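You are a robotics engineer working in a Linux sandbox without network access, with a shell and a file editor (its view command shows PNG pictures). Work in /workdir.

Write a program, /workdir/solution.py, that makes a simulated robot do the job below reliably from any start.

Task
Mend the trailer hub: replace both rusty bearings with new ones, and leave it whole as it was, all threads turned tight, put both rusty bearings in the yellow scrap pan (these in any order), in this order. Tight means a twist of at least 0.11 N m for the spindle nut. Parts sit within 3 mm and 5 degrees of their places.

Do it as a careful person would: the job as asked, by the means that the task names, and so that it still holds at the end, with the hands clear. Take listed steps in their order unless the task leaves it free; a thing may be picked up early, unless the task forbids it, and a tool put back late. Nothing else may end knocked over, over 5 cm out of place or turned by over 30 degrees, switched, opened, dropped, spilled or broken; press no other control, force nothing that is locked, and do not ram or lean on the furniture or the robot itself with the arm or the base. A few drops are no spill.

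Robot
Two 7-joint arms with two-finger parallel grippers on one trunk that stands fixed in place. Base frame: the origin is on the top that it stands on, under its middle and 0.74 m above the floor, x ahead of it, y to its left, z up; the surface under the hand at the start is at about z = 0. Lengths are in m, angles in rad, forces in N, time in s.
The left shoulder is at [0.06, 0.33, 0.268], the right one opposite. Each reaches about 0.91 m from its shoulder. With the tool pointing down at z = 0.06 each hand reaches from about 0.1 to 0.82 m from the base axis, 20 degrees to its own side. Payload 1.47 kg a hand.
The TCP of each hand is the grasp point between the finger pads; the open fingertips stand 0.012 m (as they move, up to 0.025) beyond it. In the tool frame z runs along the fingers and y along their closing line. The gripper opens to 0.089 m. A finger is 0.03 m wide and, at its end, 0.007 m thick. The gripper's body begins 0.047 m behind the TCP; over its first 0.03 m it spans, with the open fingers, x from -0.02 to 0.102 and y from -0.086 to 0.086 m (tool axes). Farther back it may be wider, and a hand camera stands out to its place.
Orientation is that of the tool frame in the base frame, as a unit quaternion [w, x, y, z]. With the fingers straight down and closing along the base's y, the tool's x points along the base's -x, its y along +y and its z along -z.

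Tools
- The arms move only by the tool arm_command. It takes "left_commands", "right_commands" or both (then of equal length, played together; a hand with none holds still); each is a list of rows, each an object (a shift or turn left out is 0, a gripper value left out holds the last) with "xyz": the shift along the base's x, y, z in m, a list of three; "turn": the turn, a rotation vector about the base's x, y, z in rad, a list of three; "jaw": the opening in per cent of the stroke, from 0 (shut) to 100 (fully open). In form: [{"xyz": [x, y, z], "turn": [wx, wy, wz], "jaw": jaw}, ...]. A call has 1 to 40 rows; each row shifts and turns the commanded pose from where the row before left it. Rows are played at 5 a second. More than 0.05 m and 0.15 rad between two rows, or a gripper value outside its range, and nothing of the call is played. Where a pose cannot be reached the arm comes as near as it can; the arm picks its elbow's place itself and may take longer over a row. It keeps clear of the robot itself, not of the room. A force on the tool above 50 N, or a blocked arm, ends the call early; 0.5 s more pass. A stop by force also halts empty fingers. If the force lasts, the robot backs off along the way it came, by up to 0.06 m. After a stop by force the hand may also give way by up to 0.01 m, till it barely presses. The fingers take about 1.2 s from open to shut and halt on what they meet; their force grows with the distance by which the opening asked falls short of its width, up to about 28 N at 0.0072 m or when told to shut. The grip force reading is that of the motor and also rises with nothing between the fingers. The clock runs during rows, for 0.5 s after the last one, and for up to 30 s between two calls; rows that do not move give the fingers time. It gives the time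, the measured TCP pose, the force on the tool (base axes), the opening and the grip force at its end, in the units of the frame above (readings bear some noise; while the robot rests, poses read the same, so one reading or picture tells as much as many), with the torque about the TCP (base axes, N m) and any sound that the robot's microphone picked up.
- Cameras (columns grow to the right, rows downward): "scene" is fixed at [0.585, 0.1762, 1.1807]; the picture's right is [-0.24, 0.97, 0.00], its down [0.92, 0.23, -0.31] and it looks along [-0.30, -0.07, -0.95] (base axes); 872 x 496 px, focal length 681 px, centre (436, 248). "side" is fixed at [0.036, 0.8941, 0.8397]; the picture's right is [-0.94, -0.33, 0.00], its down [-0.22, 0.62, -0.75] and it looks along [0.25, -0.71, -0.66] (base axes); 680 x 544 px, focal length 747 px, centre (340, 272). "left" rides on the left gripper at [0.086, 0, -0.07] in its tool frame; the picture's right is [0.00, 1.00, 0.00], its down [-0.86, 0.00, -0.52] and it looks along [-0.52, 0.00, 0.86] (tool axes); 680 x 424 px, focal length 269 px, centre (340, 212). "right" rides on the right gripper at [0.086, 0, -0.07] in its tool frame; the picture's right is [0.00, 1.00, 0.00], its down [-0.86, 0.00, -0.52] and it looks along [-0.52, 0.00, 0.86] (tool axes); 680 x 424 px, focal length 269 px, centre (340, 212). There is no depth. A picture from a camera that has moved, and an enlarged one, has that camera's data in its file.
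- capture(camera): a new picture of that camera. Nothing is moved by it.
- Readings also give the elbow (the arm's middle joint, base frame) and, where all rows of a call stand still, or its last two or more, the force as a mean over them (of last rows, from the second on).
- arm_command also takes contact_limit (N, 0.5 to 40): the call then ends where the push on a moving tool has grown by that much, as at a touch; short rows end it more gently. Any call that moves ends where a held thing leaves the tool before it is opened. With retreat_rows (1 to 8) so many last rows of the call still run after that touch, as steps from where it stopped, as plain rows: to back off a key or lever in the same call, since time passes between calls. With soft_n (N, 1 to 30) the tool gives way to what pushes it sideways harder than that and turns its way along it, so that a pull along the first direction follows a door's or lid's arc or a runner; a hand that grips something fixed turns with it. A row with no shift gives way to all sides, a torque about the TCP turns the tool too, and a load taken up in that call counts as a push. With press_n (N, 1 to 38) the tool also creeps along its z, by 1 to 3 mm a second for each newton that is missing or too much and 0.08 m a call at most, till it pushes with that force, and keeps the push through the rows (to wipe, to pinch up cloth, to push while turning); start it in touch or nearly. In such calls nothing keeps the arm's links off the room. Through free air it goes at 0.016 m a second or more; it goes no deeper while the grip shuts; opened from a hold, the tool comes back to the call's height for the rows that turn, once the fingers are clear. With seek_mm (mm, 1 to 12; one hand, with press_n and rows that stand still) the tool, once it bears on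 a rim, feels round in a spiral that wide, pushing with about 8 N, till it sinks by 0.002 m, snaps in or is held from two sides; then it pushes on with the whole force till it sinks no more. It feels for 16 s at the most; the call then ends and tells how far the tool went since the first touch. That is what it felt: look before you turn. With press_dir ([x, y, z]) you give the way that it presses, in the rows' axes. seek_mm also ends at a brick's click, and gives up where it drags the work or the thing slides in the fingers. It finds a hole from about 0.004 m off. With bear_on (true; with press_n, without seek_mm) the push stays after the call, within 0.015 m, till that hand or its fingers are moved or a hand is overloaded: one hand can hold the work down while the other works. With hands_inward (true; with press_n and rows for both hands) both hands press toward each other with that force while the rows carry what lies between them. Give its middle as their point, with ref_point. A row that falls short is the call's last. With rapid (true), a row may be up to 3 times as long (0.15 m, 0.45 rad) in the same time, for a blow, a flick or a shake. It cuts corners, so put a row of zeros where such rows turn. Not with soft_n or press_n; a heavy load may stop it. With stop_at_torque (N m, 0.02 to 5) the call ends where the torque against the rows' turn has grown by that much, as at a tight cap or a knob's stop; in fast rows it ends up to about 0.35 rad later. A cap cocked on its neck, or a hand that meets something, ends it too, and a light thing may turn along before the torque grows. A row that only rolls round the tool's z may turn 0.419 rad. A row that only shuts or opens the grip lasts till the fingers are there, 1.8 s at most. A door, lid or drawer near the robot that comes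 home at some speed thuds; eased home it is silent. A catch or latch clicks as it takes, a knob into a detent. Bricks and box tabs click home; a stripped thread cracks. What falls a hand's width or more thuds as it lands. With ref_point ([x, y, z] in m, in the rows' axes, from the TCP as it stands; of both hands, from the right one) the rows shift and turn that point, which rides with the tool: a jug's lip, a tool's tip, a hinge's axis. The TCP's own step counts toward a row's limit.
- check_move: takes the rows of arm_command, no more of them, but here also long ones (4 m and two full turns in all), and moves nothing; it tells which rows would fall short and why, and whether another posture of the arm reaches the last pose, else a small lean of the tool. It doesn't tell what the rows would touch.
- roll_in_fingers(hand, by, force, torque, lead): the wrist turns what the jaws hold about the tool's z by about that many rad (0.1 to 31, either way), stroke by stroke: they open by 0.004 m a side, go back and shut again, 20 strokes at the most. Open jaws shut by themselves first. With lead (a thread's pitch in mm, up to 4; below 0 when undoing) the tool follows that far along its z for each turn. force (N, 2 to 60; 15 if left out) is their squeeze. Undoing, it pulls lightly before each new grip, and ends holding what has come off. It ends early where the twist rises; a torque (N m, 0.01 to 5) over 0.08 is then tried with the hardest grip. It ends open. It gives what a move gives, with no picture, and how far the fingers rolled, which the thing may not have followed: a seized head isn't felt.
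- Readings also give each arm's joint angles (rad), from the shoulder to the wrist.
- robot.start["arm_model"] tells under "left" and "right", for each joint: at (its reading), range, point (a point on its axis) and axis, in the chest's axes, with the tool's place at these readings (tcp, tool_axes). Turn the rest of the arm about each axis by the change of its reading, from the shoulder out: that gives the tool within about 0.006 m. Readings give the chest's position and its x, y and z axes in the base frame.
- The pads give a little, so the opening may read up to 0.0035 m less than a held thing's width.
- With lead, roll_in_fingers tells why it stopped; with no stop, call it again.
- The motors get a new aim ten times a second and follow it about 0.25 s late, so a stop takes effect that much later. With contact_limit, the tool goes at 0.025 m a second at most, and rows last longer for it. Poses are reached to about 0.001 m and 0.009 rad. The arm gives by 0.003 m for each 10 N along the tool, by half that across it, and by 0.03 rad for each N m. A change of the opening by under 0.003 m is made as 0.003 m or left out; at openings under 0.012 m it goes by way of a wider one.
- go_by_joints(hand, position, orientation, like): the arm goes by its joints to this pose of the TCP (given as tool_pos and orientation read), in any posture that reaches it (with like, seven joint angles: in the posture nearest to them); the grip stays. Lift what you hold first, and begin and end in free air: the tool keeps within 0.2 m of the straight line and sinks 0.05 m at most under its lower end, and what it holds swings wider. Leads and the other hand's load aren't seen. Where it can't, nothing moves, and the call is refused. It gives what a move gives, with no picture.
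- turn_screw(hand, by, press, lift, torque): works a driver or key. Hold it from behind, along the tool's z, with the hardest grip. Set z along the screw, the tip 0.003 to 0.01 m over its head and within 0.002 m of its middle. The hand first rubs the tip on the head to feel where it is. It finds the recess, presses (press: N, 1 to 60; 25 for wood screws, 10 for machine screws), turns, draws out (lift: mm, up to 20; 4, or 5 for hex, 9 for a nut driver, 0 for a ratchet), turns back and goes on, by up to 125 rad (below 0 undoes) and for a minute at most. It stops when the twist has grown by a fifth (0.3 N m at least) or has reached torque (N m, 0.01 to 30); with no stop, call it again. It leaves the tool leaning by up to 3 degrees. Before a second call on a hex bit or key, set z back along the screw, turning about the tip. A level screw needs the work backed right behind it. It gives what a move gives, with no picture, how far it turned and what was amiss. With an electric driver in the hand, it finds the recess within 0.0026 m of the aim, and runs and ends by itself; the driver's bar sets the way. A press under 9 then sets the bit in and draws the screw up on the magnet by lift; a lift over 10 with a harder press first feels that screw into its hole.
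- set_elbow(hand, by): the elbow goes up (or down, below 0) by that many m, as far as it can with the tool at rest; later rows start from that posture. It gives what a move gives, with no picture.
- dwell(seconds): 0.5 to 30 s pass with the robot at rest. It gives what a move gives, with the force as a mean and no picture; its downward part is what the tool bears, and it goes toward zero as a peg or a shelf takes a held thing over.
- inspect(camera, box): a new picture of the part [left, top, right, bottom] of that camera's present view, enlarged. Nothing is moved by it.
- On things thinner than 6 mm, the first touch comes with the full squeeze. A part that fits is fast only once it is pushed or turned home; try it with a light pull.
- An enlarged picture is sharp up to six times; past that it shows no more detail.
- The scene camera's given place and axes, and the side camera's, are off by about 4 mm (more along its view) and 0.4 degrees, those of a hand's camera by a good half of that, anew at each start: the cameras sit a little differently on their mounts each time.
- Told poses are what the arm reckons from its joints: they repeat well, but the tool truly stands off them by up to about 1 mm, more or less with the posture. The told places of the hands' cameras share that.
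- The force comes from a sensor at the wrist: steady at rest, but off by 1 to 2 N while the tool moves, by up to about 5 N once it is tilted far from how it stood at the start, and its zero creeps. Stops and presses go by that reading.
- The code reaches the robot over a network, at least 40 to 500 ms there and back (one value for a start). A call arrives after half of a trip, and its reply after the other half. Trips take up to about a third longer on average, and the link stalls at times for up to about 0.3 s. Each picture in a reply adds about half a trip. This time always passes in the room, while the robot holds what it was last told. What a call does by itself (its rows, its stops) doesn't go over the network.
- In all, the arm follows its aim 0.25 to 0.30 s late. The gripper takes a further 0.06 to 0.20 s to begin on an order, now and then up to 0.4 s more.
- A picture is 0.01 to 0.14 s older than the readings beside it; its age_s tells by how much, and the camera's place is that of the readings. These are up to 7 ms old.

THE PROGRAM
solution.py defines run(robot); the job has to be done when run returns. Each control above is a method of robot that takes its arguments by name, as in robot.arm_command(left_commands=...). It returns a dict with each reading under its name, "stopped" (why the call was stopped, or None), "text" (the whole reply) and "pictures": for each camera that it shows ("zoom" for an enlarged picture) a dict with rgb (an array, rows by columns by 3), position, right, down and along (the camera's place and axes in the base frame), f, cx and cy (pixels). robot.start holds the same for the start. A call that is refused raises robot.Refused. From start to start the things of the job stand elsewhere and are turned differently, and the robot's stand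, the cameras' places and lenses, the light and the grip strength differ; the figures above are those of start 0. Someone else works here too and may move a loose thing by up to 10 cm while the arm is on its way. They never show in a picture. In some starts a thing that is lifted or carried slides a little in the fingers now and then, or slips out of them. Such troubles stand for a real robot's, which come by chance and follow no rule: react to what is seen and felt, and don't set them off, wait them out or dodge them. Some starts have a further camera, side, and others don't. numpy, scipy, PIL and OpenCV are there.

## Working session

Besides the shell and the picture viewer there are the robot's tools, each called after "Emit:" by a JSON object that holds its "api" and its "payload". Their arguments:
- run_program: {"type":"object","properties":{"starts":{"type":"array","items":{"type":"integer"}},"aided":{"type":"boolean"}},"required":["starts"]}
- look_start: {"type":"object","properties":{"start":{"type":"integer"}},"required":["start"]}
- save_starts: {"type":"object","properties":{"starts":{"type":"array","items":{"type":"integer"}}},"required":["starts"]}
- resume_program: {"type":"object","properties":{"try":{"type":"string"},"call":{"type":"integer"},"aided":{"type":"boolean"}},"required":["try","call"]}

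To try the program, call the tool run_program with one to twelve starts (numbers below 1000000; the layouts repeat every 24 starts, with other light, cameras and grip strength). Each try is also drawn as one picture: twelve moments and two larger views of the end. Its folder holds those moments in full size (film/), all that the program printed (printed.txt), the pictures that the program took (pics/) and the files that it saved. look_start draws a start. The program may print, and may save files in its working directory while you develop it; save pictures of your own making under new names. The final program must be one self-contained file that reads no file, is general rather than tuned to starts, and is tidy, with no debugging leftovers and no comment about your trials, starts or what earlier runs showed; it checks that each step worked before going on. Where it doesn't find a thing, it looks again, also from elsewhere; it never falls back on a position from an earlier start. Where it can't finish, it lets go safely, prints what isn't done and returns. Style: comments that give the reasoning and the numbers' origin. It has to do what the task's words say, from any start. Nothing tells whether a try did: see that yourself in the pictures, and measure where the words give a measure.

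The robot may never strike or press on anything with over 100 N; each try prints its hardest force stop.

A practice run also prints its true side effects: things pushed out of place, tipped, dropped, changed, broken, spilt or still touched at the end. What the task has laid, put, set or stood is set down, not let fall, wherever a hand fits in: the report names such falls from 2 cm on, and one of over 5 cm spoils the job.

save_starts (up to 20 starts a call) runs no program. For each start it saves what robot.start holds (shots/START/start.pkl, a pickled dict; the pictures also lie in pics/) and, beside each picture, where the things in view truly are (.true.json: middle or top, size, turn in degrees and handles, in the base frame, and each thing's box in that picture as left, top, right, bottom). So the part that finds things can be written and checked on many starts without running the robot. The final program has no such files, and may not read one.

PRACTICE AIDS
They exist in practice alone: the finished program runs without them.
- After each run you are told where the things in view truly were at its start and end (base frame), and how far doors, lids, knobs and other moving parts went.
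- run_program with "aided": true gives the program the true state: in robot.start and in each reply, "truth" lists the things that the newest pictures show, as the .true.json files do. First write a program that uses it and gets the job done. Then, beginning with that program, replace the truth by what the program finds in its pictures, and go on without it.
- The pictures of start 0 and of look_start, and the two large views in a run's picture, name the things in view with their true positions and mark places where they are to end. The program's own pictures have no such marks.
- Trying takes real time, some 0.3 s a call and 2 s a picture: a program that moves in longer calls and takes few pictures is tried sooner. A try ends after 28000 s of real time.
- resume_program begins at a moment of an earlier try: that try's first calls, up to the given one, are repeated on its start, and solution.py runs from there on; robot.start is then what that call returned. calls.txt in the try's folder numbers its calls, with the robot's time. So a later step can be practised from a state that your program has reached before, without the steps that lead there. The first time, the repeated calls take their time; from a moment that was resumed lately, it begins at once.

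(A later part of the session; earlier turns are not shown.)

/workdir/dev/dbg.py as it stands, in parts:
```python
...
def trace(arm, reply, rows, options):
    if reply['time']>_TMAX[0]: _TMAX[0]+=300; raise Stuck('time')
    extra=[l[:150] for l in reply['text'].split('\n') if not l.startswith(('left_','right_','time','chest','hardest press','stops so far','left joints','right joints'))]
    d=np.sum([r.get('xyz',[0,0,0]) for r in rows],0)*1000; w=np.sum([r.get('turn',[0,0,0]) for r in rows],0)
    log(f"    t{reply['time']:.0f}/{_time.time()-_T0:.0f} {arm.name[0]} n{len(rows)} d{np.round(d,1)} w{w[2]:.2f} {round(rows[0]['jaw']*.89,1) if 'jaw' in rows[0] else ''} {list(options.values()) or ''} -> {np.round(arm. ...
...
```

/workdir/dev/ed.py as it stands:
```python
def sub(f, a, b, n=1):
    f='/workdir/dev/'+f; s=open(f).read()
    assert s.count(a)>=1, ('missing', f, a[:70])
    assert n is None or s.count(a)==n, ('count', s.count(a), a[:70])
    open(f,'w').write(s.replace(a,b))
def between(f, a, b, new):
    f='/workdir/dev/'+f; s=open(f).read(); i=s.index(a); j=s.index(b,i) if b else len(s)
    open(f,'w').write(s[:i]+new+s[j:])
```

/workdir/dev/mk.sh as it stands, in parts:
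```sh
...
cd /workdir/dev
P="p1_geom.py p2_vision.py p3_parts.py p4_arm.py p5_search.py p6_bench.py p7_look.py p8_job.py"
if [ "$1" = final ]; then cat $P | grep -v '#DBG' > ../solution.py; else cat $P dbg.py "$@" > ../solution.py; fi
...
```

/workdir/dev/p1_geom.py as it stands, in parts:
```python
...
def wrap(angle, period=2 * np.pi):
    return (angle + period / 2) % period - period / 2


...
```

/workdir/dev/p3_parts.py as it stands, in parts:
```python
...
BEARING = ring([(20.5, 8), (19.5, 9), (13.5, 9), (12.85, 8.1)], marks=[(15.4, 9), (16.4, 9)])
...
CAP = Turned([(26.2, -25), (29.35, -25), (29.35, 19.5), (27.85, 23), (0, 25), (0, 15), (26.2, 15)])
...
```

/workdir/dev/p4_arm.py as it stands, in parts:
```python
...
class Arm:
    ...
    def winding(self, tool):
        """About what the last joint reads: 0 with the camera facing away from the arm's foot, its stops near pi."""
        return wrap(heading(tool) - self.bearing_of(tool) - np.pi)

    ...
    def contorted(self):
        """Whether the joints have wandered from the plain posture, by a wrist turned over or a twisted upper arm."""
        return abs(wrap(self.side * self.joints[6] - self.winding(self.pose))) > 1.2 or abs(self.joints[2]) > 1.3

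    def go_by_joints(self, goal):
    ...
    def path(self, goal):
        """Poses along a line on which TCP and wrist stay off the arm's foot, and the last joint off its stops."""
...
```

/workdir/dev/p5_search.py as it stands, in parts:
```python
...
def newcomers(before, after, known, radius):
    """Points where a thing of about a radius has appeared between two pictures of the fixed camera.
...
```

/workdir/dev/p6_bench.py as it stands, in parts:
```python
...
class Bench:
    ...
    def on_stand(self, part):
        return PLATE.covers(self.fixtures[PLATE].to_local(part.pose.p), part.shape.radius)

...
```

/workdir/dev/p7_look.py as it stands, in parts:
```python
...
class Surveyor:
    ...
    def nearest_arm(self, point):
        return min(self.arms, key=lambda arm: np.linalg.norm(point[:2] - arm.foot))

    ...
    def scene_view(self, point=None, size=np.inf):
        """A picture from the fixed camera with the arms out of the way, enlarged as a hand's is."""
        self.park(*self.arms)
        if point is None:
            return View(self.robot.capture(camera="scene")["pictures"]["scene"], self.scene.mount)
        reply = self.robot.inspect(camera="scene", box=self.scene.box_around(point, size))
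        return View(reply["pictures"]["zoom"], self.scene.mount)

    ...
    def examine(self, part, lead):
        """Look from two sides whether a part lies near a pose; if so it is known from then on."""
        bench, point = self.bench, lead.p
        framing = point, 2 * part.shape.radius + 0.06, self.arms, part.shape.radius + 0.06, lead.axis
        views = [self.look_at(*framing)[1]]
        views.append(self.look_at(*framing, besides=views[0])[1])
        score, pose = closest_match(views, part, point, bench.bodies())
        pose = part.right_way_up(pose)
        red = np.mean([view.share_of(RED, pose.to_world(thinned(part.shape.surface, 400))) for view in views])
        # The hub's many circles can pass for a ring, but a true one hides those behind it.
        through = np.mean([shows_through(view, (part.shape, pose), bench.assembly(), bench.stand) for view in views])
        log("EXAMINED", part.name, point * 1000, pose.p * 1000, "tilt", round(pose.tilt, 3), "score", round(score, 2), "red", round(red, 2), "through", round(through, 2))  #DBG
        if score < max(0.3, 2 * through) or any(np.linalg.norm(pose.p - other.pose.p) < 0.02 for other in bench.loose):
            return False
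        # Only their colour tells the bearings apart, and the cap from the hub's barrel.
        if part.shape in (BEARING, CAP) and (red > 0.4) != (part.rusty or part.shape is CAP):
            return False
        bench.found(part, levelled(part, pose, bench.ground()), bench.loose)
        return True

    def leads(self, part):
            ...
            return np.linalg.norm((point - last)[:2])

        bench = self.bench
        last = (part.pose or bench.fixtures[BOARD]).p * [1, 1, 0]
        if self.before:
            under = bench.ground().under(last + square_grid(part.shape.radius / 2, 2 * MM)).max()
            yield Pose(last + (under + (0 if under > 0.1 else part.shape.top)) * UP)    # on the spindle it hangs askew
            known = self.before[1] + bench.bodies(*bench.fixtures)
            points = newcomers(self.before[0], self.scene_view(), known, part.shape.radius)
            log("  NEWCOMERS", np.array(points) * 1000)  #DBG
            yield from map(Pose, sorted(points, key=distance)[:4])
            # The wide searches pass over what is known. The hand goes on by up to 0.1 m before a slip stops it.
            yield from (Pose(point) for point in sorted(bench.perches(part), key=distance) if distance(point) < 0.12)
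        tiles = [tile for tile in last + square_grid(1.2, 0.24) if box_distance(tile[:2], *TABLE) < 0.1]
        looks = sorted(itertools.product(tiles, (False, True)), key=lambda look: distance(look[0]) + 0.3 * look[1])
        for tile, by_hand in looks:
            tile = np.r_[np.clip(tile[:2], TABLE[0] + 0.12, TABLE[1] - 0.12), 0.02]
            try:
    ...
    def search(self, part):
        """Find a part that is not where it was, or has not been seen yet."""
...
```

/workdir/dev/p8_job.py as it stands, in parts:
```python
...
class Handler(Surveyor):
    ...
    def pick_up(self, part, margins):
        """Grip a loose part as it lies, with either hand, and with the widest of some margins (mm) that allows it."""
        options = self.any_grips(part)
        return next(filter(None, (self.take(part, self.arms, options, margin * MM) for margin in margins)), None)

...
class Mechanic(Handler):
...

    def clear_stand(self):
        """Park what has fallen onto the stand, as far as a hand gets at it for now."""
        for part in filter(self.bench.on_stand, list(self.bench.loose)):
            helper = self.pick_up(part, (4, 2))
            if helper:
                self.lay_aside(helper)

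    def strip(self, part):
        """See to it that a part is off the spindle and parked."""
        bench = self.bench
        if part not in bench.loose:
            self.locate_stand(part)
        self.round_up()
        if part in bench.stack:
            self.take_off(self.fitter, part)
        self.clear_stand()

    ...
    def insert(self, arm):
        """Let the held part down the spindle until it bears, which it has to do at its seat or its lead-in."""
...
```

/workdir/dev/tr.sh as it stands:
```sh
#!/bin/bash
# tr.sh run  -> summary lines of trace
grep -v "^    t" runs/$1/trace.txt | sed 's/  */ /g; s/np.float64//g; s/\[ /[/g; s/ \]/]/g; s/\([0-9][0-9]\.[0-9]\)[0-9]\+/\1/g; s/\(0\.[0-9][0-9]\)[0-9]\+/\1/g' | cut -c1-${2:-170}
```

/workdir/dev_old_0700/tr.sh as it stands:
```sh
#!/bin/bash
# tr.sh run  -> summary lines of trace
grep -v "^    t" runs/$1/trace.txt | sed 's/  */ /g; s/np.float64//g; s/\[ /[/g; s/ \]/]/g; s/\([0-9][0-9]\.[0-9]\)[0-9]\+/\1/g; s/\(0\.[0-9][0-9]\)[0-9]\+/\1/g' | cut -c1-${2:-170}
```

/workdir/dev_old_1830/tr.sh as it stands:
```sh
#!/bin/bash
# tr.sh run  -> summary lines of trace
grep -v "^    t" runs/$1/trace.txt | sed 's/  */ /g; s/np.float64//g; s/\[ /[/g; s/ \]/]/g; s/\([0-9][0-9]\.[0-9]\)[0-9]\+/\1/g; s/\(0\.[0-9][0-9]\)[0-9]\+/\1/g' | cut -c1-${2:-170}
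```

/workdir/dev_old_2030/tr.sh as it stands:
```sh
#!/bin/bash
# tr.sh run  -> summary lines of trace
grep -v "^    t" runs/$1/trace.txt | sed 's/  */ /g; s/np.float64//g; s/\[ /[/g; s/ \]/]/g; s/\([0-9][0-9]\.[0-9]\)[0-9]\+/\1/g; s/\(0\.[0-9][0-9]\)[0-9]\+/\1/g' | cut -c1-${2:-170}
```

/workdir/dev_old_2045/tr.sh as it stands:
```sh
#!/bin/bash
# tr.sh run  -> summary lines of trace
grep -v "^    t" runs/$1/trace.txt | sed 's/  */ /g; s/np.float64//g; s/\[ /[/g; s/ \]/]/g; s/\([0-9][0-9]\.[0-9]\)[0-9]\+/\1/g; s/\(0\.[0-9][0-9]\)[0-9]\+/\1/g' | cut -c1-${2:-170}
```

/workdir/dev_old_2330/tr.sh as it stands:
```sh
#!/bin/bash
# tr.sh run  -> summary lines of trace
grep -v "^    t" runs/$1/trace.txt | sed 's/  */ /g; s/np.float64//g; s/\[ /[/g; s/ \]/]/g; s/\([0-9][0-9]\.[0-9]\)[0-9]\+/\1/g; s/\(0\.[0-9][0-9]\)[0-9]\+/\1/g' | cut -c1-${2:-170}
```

```bash
cd /workdir; dev/tr.sh 044_start145 150 | grep -n -A40 "NEWCOMERS" | head -90; grep "^    t" runs/044_start145/trace.txt | grep -o "j\[.*\]" | awk 'NR%12==0' | tail -40
```

```text
109: NEWCOMERS [[31.8 564.9 25.]
110- [15.8 306.8 25.]
111- [219.9 133.7 25.]]
112- CHOSE left [0.22 0.13 0.10] yaw 2.09 tilt 0.0 cost 0.5
113- CHOSE left [0.20 0.11 0.1] yaw 1.05 tilt 0.3 cost 0.39
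114-EXAMINED washer [219.9 133.7 25.] [215.7 136.6 32.8] tilt 1.07 score 0.01 red 0.0 through 0.0
115- CHOSE left [-0.05 0.26 0.10] yaw 0.52 tilt 0.3 cost 1.79
116- check left [-0.05 0.34 0.10] -0.52 0.3 left hand would fall short: row 11 (row 11: the arm would meet the robot's body; short by 0.01 m and 0.0 rad; 
117- CHOSE left [0.01 0.22 0.10] yaw 1.57 tilt 0.3 cost 2.41
118-EXAMINED washer [15.8 306.8 25.] [3.841 327.0 17.4] tilt 1.297 score 0.12 red 0.0 through 0.0
119- check left [0.03 0.56 0.10] -1.57 0.0 left hand would fall short: row 12, 13, 14, 15, 16, 17, 18, 19, 20, 21, 22, 23, 24, 25, 26, 27, 28, 29 (row 12:
120- check left [0.03 0.56 0.10] -1.05 0.0 left hand would fall short: row 10, 11, 12, 13, 14, 15, 16, 17, 18, 19, 20, 21, 22, 23, 24 (row 10: the arm wou
121- check left [0.03 0.56 0.10] -2.09 0.0 left hand would fall short: row 14, 15, 16, 17, 18, 19, 20, 21, 22, 23, 24, 25, 26, 27, 28, 29, 30, 31, 32, 33 
122- check left [0.03 0.56 0.10] -0.0 0.0 left hand would fall short: row 8, 9, 10, 11, 12, 13, 14, 15, 16, 17, 18, 19 (row 8: the arm would meet the robo
123- check left [0.04 0.58 0.1] -2.09 0.3 left hand would fall short: row 12, 13, 14, 15, 16, 17, 18, 19, 20, 21, 22, 23, 24, 25, 26, 27, 28, 29, 30, 31, 
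124- CHOSE left [0.00 0.56 0.1] yaw -0.0 tilt 0.3 cost 0.43
125- check left [0.03 0.56 0.10] -1.57 0.0 left hand would fall short: row 14, 15, 16 (row 14: joint 1, 2 at its end (1 is at the shoulder); short by 0.00
126- check left [0.03 0.56 0.10] -1.05 0.0 left hand would fall short: row 10, 11 (row 10: joint 1, 2 at its end (1 is at the shoulder); short by 0.00 m a
127- check left [0.03 0.56 0.10] -2.09 0.0 left hand would fall short: row 17, 18, 19, 20 (row 17: joint 1, 2 at its end (1 is at the shoulder); short by 
128- CHOSE left [0.03 0.58 0.1] yaw -1.57 tilt 0.3 cost 0.3
129-EXAMINED washer [31.8 564.9 25.] [6.491 592.9 16.7] tilt 1.505 score -0.02 red 0.0 through 0.0
130- check left [0.26 0.23 0.23] 2.62 0.3 left hand would fall short: row 4, 5, 6, 7, 8, 9, 10, 11, 12, 13, 14, 15, 16, 17, 18, 19, 20, 21, 22, 23 (row 4:
131- check left [0.26 0.25 0.23] 3.14 0.3 left hand would fall short: row 4, 5, 6, 7, 8, 9, 10, 11, 12, 13, 14, 15, 16, 17, 18, 19, 20, 21, 22, 23 (row 4:
132- check left [0.25 0.23 0.23] 2.09 0.3 left hand would fall short: row 4, 5, 6, 7, 8, 9, 10, 11, 12, 13, 14, 15, 16, 17, 18, 19, 20, 21, 22, 23 (row 4:
133- check left [0.25 0.27 0.23] -2.09 0.3 left hand would fall short: row 4, 5, 6, 7, 8, 9, 10, 11, 12, 13, 14, 15, 16, 17, 18, 19, 20, 22 (row 4: joint 
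134- check left [0.28 0.27 0.25] -2.62 0.0 left hand would fall short: row 4, 5, 6, 7, 8, 9, 10, 11, 12, 13, 14, 15, 16, 17, 18, 19, 20, 21, 23 (row 4: jo
135- check left [0.24 0.25 0.23] 2.09 0.0 left hand would fall short: row 4, 5, 6, 7, 8, 9, 10, 11, 12, 13, 14, 15, 16, 17, 18, 19, 20, 21, 22, 23 (row 4:
136- check left [0.24 0.25 0.23] 1.57 0.0 left hand would fall short: row 5, 6, 7, 8, 9, 10, 11, 12, 13, 14, 15, 16, 17, 18, 19, 20, 21, 22, 23, 24, 25, 2
137- check left [0.25 0.27 0.22] 1.05 0.4 left hand would fall short: row 5, 6, 7, 9, 10, 11, 12, 13, 14, 15, 16, 17, 18, 19, 20, 21, 22, 23, 24, 25, 26, 
138- check left [0.20 0.18 0.23] 1.05 0.3 left hand would fall short: row 5, 6, 8, 10, 11, 12, 13, 14, 15, 16, 17, 18, 19, 20, 21, 22, 23, 24, 25, 26, 27,
139- check left [0.26 0.29 0.25] -2.09 0.0 left hand would fall short: row 4, 5, 6, 7, 8, 9, 10, 11, 12, 13, 14, 15, 16, 17, 18, 19, 20, 21, 22 (row 4: jo
140- CHOSE right [0.24 0.22 0.22] yaw -1.57 tilt 0.4 cost 0.91
141- check left [0.26 0.23 0.23] 2.62 0.3 left hand would fall short: row 10, 11, 12, 13, 14, 15, 16, 17, 18, 19, 20, 21, 22 (row 10: the arm would meet t
142- check left [0.26 0.25 0.23] 3.14 0.3 left hand would fall short: row 11, 12, 13, 14, 15, 16, 17, 18, 19, 20, 21, 22 (row 11: the arm would meet the r
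143- check left [0.25 0.23 0.23] 2.09 0.3 left hand would fall short: row 9, 10, 11, 12, 13, 14, 15, 16, 17, 18, 19, 20, 21, 22, 23 (row 9: the arm would 
144- check left [0.25 0.27 0.23] -2.09 0.3 left hand would fall short: row 5, 6, 7, 8, 9, 10, 11, 12, 13, 14, 15, 16, 17, 18, 19, 20, 21 (row 5: the arm w
145- check left [0.24 0.20 0.25] 1.57 0.0 left hand would fall short: row 8, 9, 10, 11, 12, 13, 14, 15, 16, 17, 18, 19, 20, 21, 22, 23, 24 (row 8: the arm
146- check left [0.30 0.29 0.23] -2.62 0.3 left hand would fall short: row 5, 6, 7, 8, 9, 10, 11, 12, 13, 14, 15, 16, 17, 18, 19 (row 5: the arm would mee
147- check left [0.20 0.18 0.23] 1.05 0.3 left hand would fall short: row 7, 8, 9, 10, 11, 12, 13, 14, 15, 16, 17, 18, 19, 20, 21, 22, 23, 24, 25, 26 (row
148- check left [0.19 0.22 0.25] 0.52 0.0 left hand would fall short: row 6, 7, 8, 9, 10, 11, 12, 13, 14, 15, 16, 17, 18, 19, 20, 21, 22, 23, 24 (row 6: t
149- check left [0.21 0.25 0.23] -0.0 0.3 left hand would fall short: row 7, 8, 9, 10, 11, 12, 13, 14, 15, 16, 17, 18, 19, 20, 21, 22, 23, 24, 25, 26, 27,
j[ 0.5 -1.1 -0.   2.8 -0.   1.4 -1.4]
j[-0.6 -0.7  1.5  2.2  0.9  1.1 -0.6]
j[-0.3 -0.2 -0.3  1.7 -0.1  1.6 -0.6]
j[-0.3 -1.3  0.7  3.   0.7  1.4 -0.7]
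j[-0.7 -1.4  0.6  2.6  0.6  1.8 -0.8]
j[ 0.1 -1.1  0.3  2.9  0.3  1.3  0.1]
j[ 0.6 -1.1 -0.2  3.  -0.2  1.2 -1.6]
j[ 0.7 -1.1 -0.3  3.  -0.2  1.3 -1.9]
j[-0.2 -1.2  0.6  2.9  0.5  1.4  1.3] ['stopped in row 15 (left hand): the held thing left the tool; the commanded pose is now the measured one']
j[ 0.7 -1.1 -0.2  2.9 -0.2  1.3 -1.7]
j[ 0.2 -1.1  0.2  2.9  0.2  1.3 -0.1]
j[-0.1 -1.1  0.4  2.9  0.4  1.3  0.7]
j[ 0.1 -0.   0.6  2.6  0.   0.5  0.3]
j[ 0.2 -1.1  0.1  2.9  0.1  1.4 -0.3]
j[ 0.2 -1.   0.2  2.8  0.2  1.4 -0.2]
j[ 1.8 -1.3  0.8  3.   0.6  1.6 -0.6]
j[-0.3 -0.4 -0.2  2.  -0.   1.6 -0.6]
j[-0.2  0.   1.3  2.2  0.3  0.8  1.8]
j[ 0.3  0.4  0.8  1.8 -0.1  0.8  2.1]
j[ 0.4  0.5  0.8  1.8 -0.2  0.8  2.3]
j[-0.2 -0.5 -0.2  2.1 -0.1  1.5 -0.8]
j[ 3.1 -1.9  0.1  2.   0.9  3.  -2.6] ["left hand out of reach, approached as far as the arm can: row 11 (row 11: the arm would meet the robot's body; short by 0.01 m and 0.017 rad)"]
```

```bash
cd /workdir; cat /tmp/t41.py; dev/tr.sh 044_start144 150 | grep -n "DROP\|TROUBLE\|FIXTURE\|EXAMINED\|STEP" | head -70
```

```text
import os,time,pickle; os.chdir('/tmp')
exec(open('/workdir/solution.py').read()); exec(open('/workdir/dev/tools.py').read()); exec(open('/workdir/dev/replay.py').read())
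class A(Arm):
    def __init__(s,side):
        s.name='left' if side>0 else 'right'; s.side=side; s.foot=np.array([0.06,0.33*side]); s.posts=np.array([s.foot,s.foot*[1,-1],(0,0)])
run,name='042_start142','spindle nut'
e=[e for e in examines(run) if e['name']==name][-1]; part=PARTS[name]
H=Handler.__new__(Handler); H.bench=Bench()
for l in open(f'/workdir/runs/{run}/trace.txt'):
    m=re.match(r'FIXTURE (\w+) \[(.*?)\] (\S+)',l)
    if m: H.bench.fixtures[globals()[m[1]]]=level_pose(nums(m[2]),float(m[3]))
for k,v in e['others']:
    if k is BOARD: H.bench.fixtures[BOARD]=v
s,pose=closest_match(e['views'],part,e['point'],H.bench.bodies()); pose=levelled(part,part.right_way_up(pose),H.bench.ground())
print(s,pose.p,pose.tilt,pose.yaw)
H.bench.found(part,pose,H.bench.loose)
L=H.bench.fixtures[LEAFLET]
for v in e['views']:
    print(v.project(L.to_world(LEAFLET.members[0][1].to_world(np.array([[0,-.21,0],[0.03,-.21,0],[0,-.18,0]])))))
opts=H.any_grips(part); print(len(opts))
for margin in (4,2,0):
    f=H.room_test(part,margin*MM)
    ok=[(c,T) for c,T in opts if f(T)]; ok2=[o for o in ok if H.slides_over(o[1],part)]
    print(margin,len(ok),len(ok2),[(round(c,2),T.p,round(heading(T),2),round(np.pi-T.tilt,2),round(A(1).strain(T),2),round(A(-1).strain(T),2)) for c,T in sorted(ok2,key=lambda o:o[0])[:4]])
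rel=H.bench.relief(0,part)
g=sorted([(min(rel.gap(T.to_world(hand_points(part.width))),rel.gap(T.to_world(hand_points(part.opening)))),i) for i,(c,T) in enumerate(opts)],reverse=True)[:8]
for x,i in g: T=opts[i][1]; print(round(x*1000,1),T.p,round(heading(T),2),round(np.pi-T.tilt,2))
1:STEP finding the hub, the board and the pan
2:FIXTURE PLATE [0.24 0.34 -0.] 3.139
3:FIXTURE BOARD [0.28 0.09 0.] -0.00
4:FIXTURE PAN [0.54 -0.17 0.] -0.01
5:FIXTURE LEAFLET [0.51 0.21 0.] -0.18
16:STEP finding the new inner bearing
20:EXAMINED new inner bearing [221.7 202.7 33.2] [224.9 197.6 25.6] tilt 0.00 score 0.7 red 0.0 through 0.0
21:STEP finding the new outer bearing
26:EXAMINED new outer bearing [222.2 208.6 53.6] [225.0 197.6 25.4] tilt 0.01 score 0.72 red 0.0 through 0.0
37:EXAMINED new outer bearing [304.0 -181.3 23.9] [309.4 -186.3 23.9] tilt 0.00 score 0.87 red 0.0 through 0.0
39:STEP noting how the table looks
40:STEP taking the dust cap off
56:DROP dust cap [239.3 323.5 203.0] 27
57:TROUBLE dropped on purpose
67:EXAMINED dust cap [239.3 303.8 110.] [270.9 289.7 116.4] tilt 2.961 score -0.09 red 0.01 through 0.24
71:EXAMINED dust cap [305.8 3.968 25.] [313.2 4.583 43.0] tilt 3.132 score 0.64 red 1.0 through 0.0
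72:STEP taking the spindle nut off
91:DROP spindle nut [238.3 343.2 183.] 6
92:TROUBLE dropped on purpose
101:EXAMINED spindle nut [239.6 306.6 92.5] [260.2 288.7 97.0] tilt 1.514 score 0.11 red 0.0 through 0.0
108:EXAMINED spindle nut [244.6 257.4 25.] [248.0 249.9 29.3] tilt 1.562 score 0.84 red 0.0 through 0.0
109:STEP taking the washer off
116:STEP taking the rusty outer bearing off
121:DROP rusty outer bearing [243.3 306.7 184.5] 42
122:TROUBLE dropped on purpose
135:EXAMINED rusty outer bearing [243.6 301.5 94.] [263.0 302.5 111.6] tilt 0.67 score 0.07 red 0.0 through 0.18
142:EXAMINED rusty outer bearing [276.3 242.7 25.] [269.5 247.5 35.5] tilt 1.567 score 0.68 red 0.8 through 0.0
143:STEP taking the hub body off
152:STEP taking the spacer off
157:DROP spacer [254.2 352.7 191.7] 16
158:TROUBLE dropped on purpose
171:EXAMINED spacer [284.2 361.3 42.] [272.7 347.4 58.2] tilt 1.556 score 0.17 red 0.01 through 0.19
177:EXAMINED spacer [348.9 383.9 25.] [352.9 377.5 32.3] tilt 0.00 score 0.83 red 0.0 through 0.0
178:STEP taking the rusty inner bearing off
187:STEP fitting the new inner bearing
203:STEP fitting the spacer
217:STEP fitting the hub body
228:STEP fitting the new outer bearing
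241:STEP fitting the washer
253:STEP fitting the spindle nut
265:EXAMINED rusty outer bearing [341.1 -122.5 24.] [330.6 -122.1 24.2] tilt 0.00 score 0.87 red 0.85 through 0.0
266:TROUBLE no hand gets at the spindle nut
275:EXAMINED spindle nut [248.0 249.9 22.5] [243.5 241.2 29.3] tilt 1.565 score 0.78 red 0.0 through 0.0
276:TROUBLE no hand gets at the spindle nut
284:EXAMINED spindle nut [243.5 241.2 22.5] [243.7 240.7 29.6] tilt 1.565 score 0.82 red 0.0 through 0.0
285:TROUBLE no hand gets at the spindle nut
293:EXAMINED spindle nut [243.7 240.7 22.5] [243.8 240.7 29.5] tilt 1.567 score 0.81 red 0.0 through 0.0
294:TROUBLE no hand gets at the spindle nut
302:EXAMINED spindle nut [243.8 240.7 22.5] [243.6 241.0 29.5] tilt 1.566 score 0.81 red 0.0 through 0.0
303:TROUBLE no hand gets at the spindle nut
311:EXAMINED spindle nut [243.6 241.0 22.5] [243.8 240.7 29.8] tilt 1.564 score 0.82 red 0.0 through 0.0
312:TROUBLE no hand gets at the spindle nut
320:EXAMINED spindle nut [243.8 240.7 22.5] [243.9 240.8 29.6] tilt 1.568 score 0.81 red 0.0 through 0.0
321:TROUBLE no hand gets at the spindle nut
329:EXAMINED spindle nut [243.9 240.8 22.5] [243.8 240.7 29.5] tilt 1.568 score 0.78 red 0.0 through 0.0
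330:TROUBLE no hand gets at the spindle nut
```

```bash
cd /workdir; dev/tr.sh 044_start148 150 | grep "DROP\|TROUBLE\|FIXTURE\|EXAMINED\|STEP" | head -50; sed -i "s/run,name='042_start142','spindle nut'/run,name='044_start148','spacer'/" /tmp/t41.py; python3 /tmp/t41.py 2>&1 | cut -c1-260; grep -n "def hand_points" -B22 -A22 dev/p1_geom.py dev/p2_vision.py | cut -c1-150
```

```text
STEP finding the hub, the board and the pan
FIXTURE PLATE [0.23 0.24 0.] 0.00
FIXTURE BOARD [0.27 -0.00 -0.] 0.00
FIXTURE PAN [0.54 -0.26 0.] 0.00
FIXTURE LEAFLET [0.47 0.07 -0.] 0.04
STEP finding the new inner bearing
EXAMINED new inner bearing [326.0 -101.2 32.6] [324.1 -109.8 26.0] tilt 0.00 score 0.76 red 0.0 through 0.0
STEP finding the new outer bearing
EXAMINED new outer bearing [161.3 -271.0 15.4] [160.0 -278.1 18.6] tilt 0.63 score 0.8 red 0.0 through 0.0
STEP noting how the table looks
STEP taking the dust cap off
STEP taking the spindle nut off
DROP spindle nut [259.3 219.4 182.1] 34
TROUBLE dropped on purpose
EXAMINED dust cap [340.5 19.7 42.] [372.8 -17.8 43.4] tilt 0.00 score 0.74 red 0.97 through 0.0
EXAMINED spindle nut [275.4 195.2 92.5] [283.0 216.5 105.7] tilt 1.439 score -0.06 red 0.0 through 0.0
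EXAMINED spindle nut [213.3 137.8 25.] [191.7 116.7 23.4] tilt 1.138 score -0.26 red 0.0 through 0.0
EXAMINED spindle nut [300.3 33.7 25.] [298.5 23.7 24.9] tilt 0.00 score 0.73 red 0.0 through 0.0
STEP taking the washer off
STEP taking the rusty outer bearing off
STEP taking the hub body off
DROP hub body [237.9 223.2 201.4] 25
TROUBLE dropped on purpose
TROUBLE the right hand met something on its way
EXAMINED washer [257.8 98.6 20.] [246.9 70.8 16.8] tilt 0.15 score -0.1 red 0.0 through 0.0
EXAMINED washer [273.2 187.9 25.] [283.6 177.8 21.9] tilt 0.23 score -0.02 red 0.0 through 0.0
EXAMINED washer [200.8 186.9 25.] [211.6 182.3 41.9] tilt 1.202 score 0.0 red 0.0 through 0.0
EXAMINED washer [62.4 385.3 25.] [91.8 392.4 14.3] tilt 0.79 score 0.12 red 0.0 through 0.0
EXAMINED washer [95.9 -239.4 25.] [113.6 -250.9 14.2] tilt 0.82 score -0.01 red 0.0 through 0.0
EXAMINED washer [244.3 31.6 45.0] [239.9 30.2 38.6] tilt 0.44 score 0.31 red 0.77 through 0.0
EXAMINED washer [205.6 129.8 33.5] [191.6 163.0 38.8] tilt 1.523 score 0.02 red 0.0 through 0.0
EXAMINED washer [236.9 17.3 19.9] [239.1 23.2 38.3] tilt 0.53 score 0.39 red 0.75 through 0.0
EXAMINED hub body [236.7 199.1 58.] [239.6 242.7 49.2] tilt 2.591 score -0.41 red 0.14 through 0.38
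EXAMINED hub body [229.7 115.3 25.] [231.0 98.5 52.9] tilt 2.196 score 0.4 red 0.0 through 0.0
STEP taking the spacer off
DROP spacer [241.1 239.6 192.3] 9
TROUBLE dropped on purpose
EXAMINED spacer [243.7 220.4 102.] [245.8 222.5 113.2] tilt 0.17 score 0.1 red 0.18 through 0.31
EXAMINED spacer [270.8 187.5 25.] [283.3 161.3 43.9] tilt 0.70 score 0.1 red 0.0 through 0.0
EXAMINED spacer [201.8 186.8 25.] [197.1 173.1 40.7] tilt 1.047 score -0.11 red 0.0 through 0.0
EXAMINED spacer [265.2 162.3 25.] [242.9 187.1 26.9] tilt 1.198 score -0.41 red 0.0 through 0.0
EXAMINED spacer [405.3 212.9 25.] [404.9 201.9 19.5] tilt 1.518 score 0.71 red 0.0 through 0.0
STEP taking the rusty inner bearing off
STEP fitting the new inner bearing
DROP new inner bearing [247.8 208.6 179.1] 41
TROUBLE dropped on purpose
EXAMINED new inner bearing [247.1 217.9 40.] [248.9 224.3 49.7] tilt 1.389 score 0.06 red 0.0 through 0.22
EXAMINED new inner bearing [270.8 187.5 25.] [265.0 191.9 41.4] tilt 1.134 score -0.14 red 0.0 through 0.0
EXAMINED new inner bearing [201.5 186.9 25.] [212.4 181.0 47.0] tilt 0.96 score 0.05 red 0.0 through 0.0
EXAMINED new inner bearing [435.7 159.3 25.] [442.4 188.8 24.3] tilt 0.99 score 0.17 red 0.12 through 0.0
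0.6347542405128479 [0.4056 0.2015 0.0163] 1.538771358595519 1.6019665662412317
[[1847.0648  121.6018]
 [2131.8855   44.2948]
 [1710.7582  126.9756]]
[[-1724.2189  -633.6309]
 [-2016.9031  -528.2916]
 [-1456.3247  -523.7006]]
2412
4 0 0 []
2 0 0 []
0 0 0 []
-5.4 [0.3947 0.2005 0.0349] 0.03 0.03
-5.6 [0.3997 0.2007 0.0349] 0.03 0.03
-8.2 [0.3952 0.2007 0.0316] -3.12 0.6
-8.2 [0.3952 0.2007 0.0316] 0.02 0.6
-8.4 [0.3947 0.2006 0.0319] 0.03 0.03
-8.6 [0.4004 0.2006 0.0373] -3.12 0.78
-8.6 [0.3997 0.2008 0.0319] 0.03 0.03
-11.2 [0.3969 0.2006 0.0337] -3.12 0.78
dev/p2_vision.py-8-
dev/p2_vision.py-9-
dev/p2_vision.py-10-def hand_boxes(width):
dev/p2_vision.py-11-    """The hand as boxes (low, high) in the tool frame, measured in pictures of it; the pads come first."""
dev/p2_vision.py-12-    w, t = width / 2 / MM, tip_reach(width) / MM
dev/p2_vision.py-13-    knuckle = 55 + 0.72 * w
dev/p2_vision.py-14-    finger = [((-15, w, t - 9), (15, w + 7, t)),
dev/p2_vision.py-15-              ((-15, w, t - 42), (15, w + 13, t - 9)),
dev/p2_vision.py-16-              ((-14, w + 2, t - 54), (14, w + 26, t - 42)),
dev/p2_vision.py-17-              ((-14, w + 2, t - 88), (14, knuckle, t - 54))]
dev/p2_vision.py-18-    boxes = [box for low, high in finger
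dev/p2_vision.py-19-             for box in ((low, high), ((low[0], -high[1], low[2]), (high[0], -low[1], high[2])))]
dev/p2_vision.py-20-    boxes += [((-22, -50, -85), (28, 50, -47)),       # palm
dev/p2_vision.py-21-              ((-38, -50, -160), (38, 50, -85)),      # motor
dev/p2_vision.py-22-              ((-56, -17, -120), (-30, 17, -82)),     # plug
dev/p2_vision.py-23-              ((-45, -45, -290), (45, 45, -160)),     # wrist
dev/p2_vision.py-24-              ((38, -6, -126), (80, 6, -88)),         # camera bracket
dev/p2_vision.py-25-              ((74, -15, -98), (108, 15, -64))]       # camera
dev/p2_vision.py-26-    return np.array(boxes) * MM
dev/p2_vision.py-27-
dev/p2_vision.py-28-
dev/p2_vision.py-29-@functools.lru_cache(maxsize=32)
dev/p2_vision.py:30:def hand_points(width):
dev/p2_vision.py-31-    """Points over the hand's surface, at most 7 mm apart: closer than the thinnest thing around, a stud."""
dev/p2_vision.py-32-    clouds = []
dev/p2_vision.py-33-    for low, high in hand_boxes(width):
dev/p2_vision.py-34-        lines = [np.linspace(a, b, 2 + int((b - a) / 0.007)) for a, b in zip(low, high)]
dev/p2_vision.py-35-        grid = np.stack(np.meshgrid(*lines), -1).reshape(-1, 3)
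dev/p2_vision.py-36-        clouds.append(grid[box_distance(grid, low, high) > -1e-6])
dev/p2_vision.py-37-    return np.vstack(clouds)
dev/p2_vision.py-38-
dev/p2_vision.py-39-
dev/p2_vision.py-40-# The wrist joint, 0.11 m thick, lies 0.247 m behind the TCP and 0.076 m off its axis, to a side that the arm picks.
dev/p2_vision.py-41-WRIST = np.vstack([ring_edge(0.076 + 0.055 * np.cos(angle), -0.247 + 0.055 * np.sin(angle), most=48)[:, :3]
dev/p2_vision.py-42-                   for angle in np.linspace(0, np.pi, 12)])
dev/p2_vision.py-43-
dev/p2_vision.py-44-
dev/p2_vision.py-45-# ---------------------------------------------------------------- pictures
dev/p2_vision.py-46-
dev/p2_vision.py-47-# The least and most hue (degrees), saturation and brightness (as a share of the picture's median).
dev/p2_vision.py-48-RED = ((-25, 0.5, 0.2), (27, 1, 9))         # the cap, and rust
dev/p2_vision.py-49-YELLOW = ((32, 0.55, 0.6), (60, 1, 9))      # the pan; the board's wood stays under a saturation of 0.5
dev/p2_vision.py-50-DARK = ((-180, 0, 0.3), (180, 0.35, 0.72))  # the mat
dev/p2_vision.py-51-PALE = ((-180, 0, 1.15), (180, 0.28, 9))    # the leaflet
dev/p2_vision.py-52-
```

```bash
cd /workdir; cat > /tmp/t50.py <<'E'
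import re,glob,numpy as np
for run in sorted(glob.glob('/workdir/runs/04[0-4]*/trace.txt')):
    J=[];P=[]
    for l in open(run):
        m=re.search(r'^    t\S+ ([lr]) .*-> \[(.*?)\] hd.* j\[(.*?)\]',l)
        if m:
            s=1 if m[1]=='l' else -1
            p=np.array(m[2].split(),float)/1000; j=np.array(m[3].split(),float)
            b=np.arctan2(p[1]-0.33*s,p[0]-0.06)
            J.append([abs((j[0]+s*b+np.pi)%(2*np.pi)-np.pi),abs(j[0]),abs(j[2]),abs(j[4])])
    if J: print(run.split('/')[-2],np.max(J,0).round(1),np.percentile(J,99,axis=0).round(1))
E
python3 /tmp/t50.py; grep -n "def on_table" -A6 dev/p*.py; grep -n "^TABLE" dev/p*.py
```

```text
040_start112 [1.9 2.1 1.7 1.6] [1.8 2.  1.7 1.3]
040_start113 [1.6 1.5 1.1 1.5] [0.9 1.4 1.  1.5]
040_start114 [1.7 2.8 2.4 1.9] [1.5 1.3 1.6 1.1]
040_start115 [2.6 2.7 2.6 3.1] [2.6 2.  2.5 2.4]
040_start116 [2.6 1.8 2.4 3.1] [2.3 1.4 2.2 2.8]
040_start117 [2.4 1.3 2.3 1.4] [2.4 1.3 2.3 1.4]
040_start118 [2.  1.3 1.9 1.7] [1.7 1.3 1.8 1.6]
040_start119 [2.4 1.8 2.3 3. ] [2.4 1.2 2.2 2.5]
040_start120 [2.3 2.8 2.5 1.2] [2.3 2.  2.4 1.1]
040_start121 [2.7 2.6 2.8 1.8] [2.7 2.3 2.7 1.6]
040_start122 [3.  2.7 3.  3.1] [2.3 1.9 2.4 2.9]
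040_start123 [2.4 2.8 2.4 1.8] [2.3 1.4 2.4 1.2]
041_start124 [3.1 3.1 2.9 2.8] [3.  2.6 2.6 2.2]
041_start125 [2.  1.4 1.9 1.9] [2.  1.1 1.9 1.7]
041_start126 [1.1 1.1 1.  1. ] [0.8 1.1 0.8 1. ]
041_start127 [1.3 1.2 1.  1.6] [0.9 1.1 0.8 1.5]
041_start128 [2.5 2.8 2.6 3.1] [2.1 1.5 2.3 2.8]
041_start129 [1.6 1.6 1.6 1.7] [1.3 1.5 1.3 1.7]
041_start130 [1.9 2.8 2.4 1.4] [1.9 1.  1.9 1. ]
041_start131 [2.3 2.7 2.4 1.4] [2.3 0.9 2.2 1.4]
041_start132 [1.2 1.7 1.5 1.6] [1.1 1.5 1.2 1.6]
041_start133 [1.1 1.1 0.9 1.4] [0.7 1.1 0.7 1.4]
041_start134 [2.3 1.7 2.2 3.1] [2.3 1.3 2.1 2.8]
041_start135 [2.2 2.4 2.2 2.8] [2.2 2.1 2.1 1.5]
042_start125 [2.  1.5 1.9 1.4] [2.  1.1 1.8 1.3]
042_start128 [2.5 1.8 2.3 3.1] [2.5 1.4 2.3 2.8]
042_start130 [2.1 1.8 2.6 3. ] [1.7 1.8 2.1 2. ]
042_start131 [2.5 3.1 2.3 3.1] [2.3 2.9 2.2 2.8]
042_start136 [2.9 3.1 2.7 1.9] [2.2 2.7 2.4 1.2]
042_start137 [2.  1.8 2.  3. ] [2.  1.8 2.  2.5]
042_start138 [2.3 1.5 2.2 1.9] [1.5 1.3 1.6 1.7]
042_start139 [2.6 1.5 2.4 3.1] [2.5 1.5 2.3 2.5]
042_start140 [2.  1.4 1.9 1.9] [1.7 1.2 1.7 1.4]
042_start141 [2.1 1.4 2.1 1.3] [1.8 1.4 1.5 1.3]
042_start142 [2.4 3.1 1.8 1.4] [1.9 3.1 1.6 1.4]
042_start71 [1.9 1.3 1.9 3.1] [1.4 1.2 1.5 2.5]
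044_start143 [1.9 2.5 1.7 3. ] [1.5 1.9 1.4 2.3]
044_start144 [1.7 1.2 1.5 1.8] [1.2 1.1 1.2 1.8]
044_start145 [2.7 3.1 2.4 1.6] [2.7 3.1 2.  1.6]
044_start146 [2.2 1.3 2.3 3.1] [1.5 1.2 1.6 2.5]
044_start147 [2.1 2.8 2.4 1.8] [1.8 1.3 1.9 1.4]
044_start148 [2.2 1.1 2.  3.1] [1.9 0.9 2.  2.5]
044_start149 [2.8 2.8 2.9 1.7] [2.7 2.8 2.8 1.5]
044_start150 [1.8 2.  1.6 1.5] [1.1 1.7 1.  1.5]
044_start151 [3.  3.1 3.  2.2] [2.5 2.9 2.4 1.4]
044_start152 [1.4 1.3 1.6 3.1] [1.3 1.2 1.4 2.7]
044_start153 [2.3 2.8 1.9 2.1] [2.3 1.5 1.9 1.3]
044_start210 [2.5 2.8 2.6 1.6] [2.5 2.6 2.6 1.1]
dev/p2_vision.py:56:def on_table(points):
dev/p2_vision.py-57-    return box_distance(points[..., :2], *TABLE) <= 0
dev/p2_vision.py-58-
dev/p2_vision.py-59-
dev/p2_vision.py-60-def lookup(image, uv):
dev/p2_vision.py-61-    flat = uv.reshape(-1, 2).astype(np.float32)
dev/p2_vision.py-62-    padded = np.resize(flat, (len(flat) // 1000 + 1, 1000, 2))
dev/p2_vision.py:53:TABLE = np.array([(0.0, -0.66), (0.74, 0.66)])  # the part of the top ahead of the trunk that the hands reach
```

```bash
cd /workdir; cp -r dev dev_old_1200; python3 - <<'E'
import sys; sys.path.insert(0,'/workdir/dev')
from ed import *
sub('p4_arm.py','''        """Whether the joints have wandered from the plain posture, by a wrist turned over or a twisted upper arm."""
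        return abs(wrap(self.side * self.joints[6] - self.winding(self.pose))) > 1.2 or abs(self.joints[2]) > 1.3
''','''        """Whether the joints have wandered from the plain posture: shoulder round, upper arm twisted, wrist over."""
        return (abs(self.joints[0]) > 2 or abs(self.joints[2]) > 1.3
                or abs(wrap(self.side * self.joints[6] - self.winding(self.pose))) > 1.2)
''')
sub('p7_look.py','''            points = newcomers(self.before[0], self.scene_view(), known, part.shape.radius)
''','''            # Around its foot an arm shows as a change, since it never comes to rest in quite the same posture.
            points = [point for point in newcomers(self.before[0], self.scene_view(), known, part.shape.radius)
                      if np.linalg.norm(point[:2] - self.nearest_arm(point).foot) > 0.1]
''')
sub('p7_look.py','''        # Only their colour tells the bearings apart, and the cap from the hub's barrel.
        if part.shape in (BEARING, CAP) and (red > 0.4) != (part.rusty or part.shape is CAP):
''','''        # Only its colour tells a rusty bearing from the other rings, and the cap from the hub's barrel.
        if (red > 0.4) != (part.rusty or part.shape is CAP):
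''')
sub('p8_job.py','''    def clear_stand(self):
        """Park what has fallen onto the stand, as far as a hand gets at it for now."""
        for part in filter(self.bench.on_stand, list(self.bench.loose)):
            helper = self.pick_up(part, (4, 2))
''','''    def tidy_up(self):
        """Park what has fallen onto the stand or lies askew, as far as a hand gets at it for now.

        Once the hub is built up again, its flange leaves less room for that.
        """
        for part in list(self.bench.loose):
            helper = (self.bench.on_stand(part) or part.fallen and part.pose.tilt > 0.01) and self.pick_up(part, (4, 2))
''')
sub('p8_job.py','self.clear_stand()','self.tidy_up()')
E
grep -h "EXAMINED" runs/04[0-4]*/trace.txt | sed 's/  */ /g' | awk '{for(i=1;i<=NF;i++){if($i=="score")s=$(i+1); if($i=="red")r=$(i+1)}; if(s>0.3 && $0 !~ /bearing|cap/ && r>0.1) print $2,$3,s,r}' | sort | uniq -c; grep -n "fallen" dev/p*.py; cat dev/drop.py
```

```text
      1 spacer [289.111 0.76 0.32
      1 spindle nut 0.73 0.13
      1 washer [236.918 0.39 0.75
      1 washer [244.382 0.31 0.77
      1 washer [245.713 0.4 0.74
dev/p6_bench.py:21:        self.fallen = False     # whether it last left the fingers by slipping
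dev/p8_job.py:104:        part.fallen = False
dev/p8_job.py:250:        """Park what has fallen onto the stand or lies askew, as far as a hand gets at it for now.
dev/p8_job.py:255:            helper = (self.bench.on_stand(part) or part.fallen and part.pose.tilt > 0.01) and self.pick_up(part, (4, 2))
dev/p8_job.py:491:            # One that has fallen in is taken out to be set down properly, unless it lies in too tight a corner.
dev/p8_job.py:492:            helper = part.fallen and self.pick_up(part, (4, 2))
dev/p8_job.py:519:                part.pose, part.fallen, arm.held = arm.load, True, None

_travel=Surveyor.travel; _DROPS=[0]; _RNG=[None]
def _travel2(self, arm, goal):
    if _RNG[0] is None: _RNG[0]=np.random.default_rng(int(self.scene.rgb.sum())%100000)
    rng=_RNG[0]
    if arm.held and _DROPS[0]<4 and np.linalg.norm(goal.p-arm.pose.p)>0.05 and rng.random()<0.17:
        poses=self.route(arm, goal)
        rows=rows_through([arm.pose, poses[0]], 15*MM)+STILL+rows_through(poses[:-1], 25*MM)
        k=int(rng.integers(1,len(rows)))
        part=arm.held; arm.play(rows[:max(k-2,1)]); arm.held=None
        with contextlib.suppress(Trouble): arm.play([dict(r, jaw=100*part.opening/arm.STROKE) for r in rows[max(k-2,1):k+1]])
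        arm.held=part
        _DROPS[0]+=1; log("DROP", part.name, arm.load.p*1000)
        raise Slipped("dropped on purpose")
    _travel(self, arm, goal)
Surveyor.travel=_travel2
```

```bash
cd /workdir; grep -h "EXAMINED" runs/0[34]*/trace.txt | sed 's/  */ /g' | awk '{s=-1;r=-1;for(i=1;i<=NF;i++){if($i=="score")s=$(i+1); if($i=="red")r=$(i+1)}; if(s>0.45 && r>=0) printf "%s %.1f\n", $2, r}' | sort | uniq -c | awk '{printf "%s:%s x%s  ", $2,$3,$1} END{print ""}'
```

```text
dust:0.8 x2  dust:0.9 x16  dust:1.0 x23  hub:0.0 x10  new:0.0 x119  new:0.9 x4  new:1.0 x2  rusty:0.0 x20  rusty:0.7 x1  rusty:0.8 x8  rusty:0.9 x26  rusty:1.0 x1  spacer:0.0 x28  spacer:0.3 x1  spindle:0.0 x40  spindle:0.1 x1  washer:0.0 x16  
```

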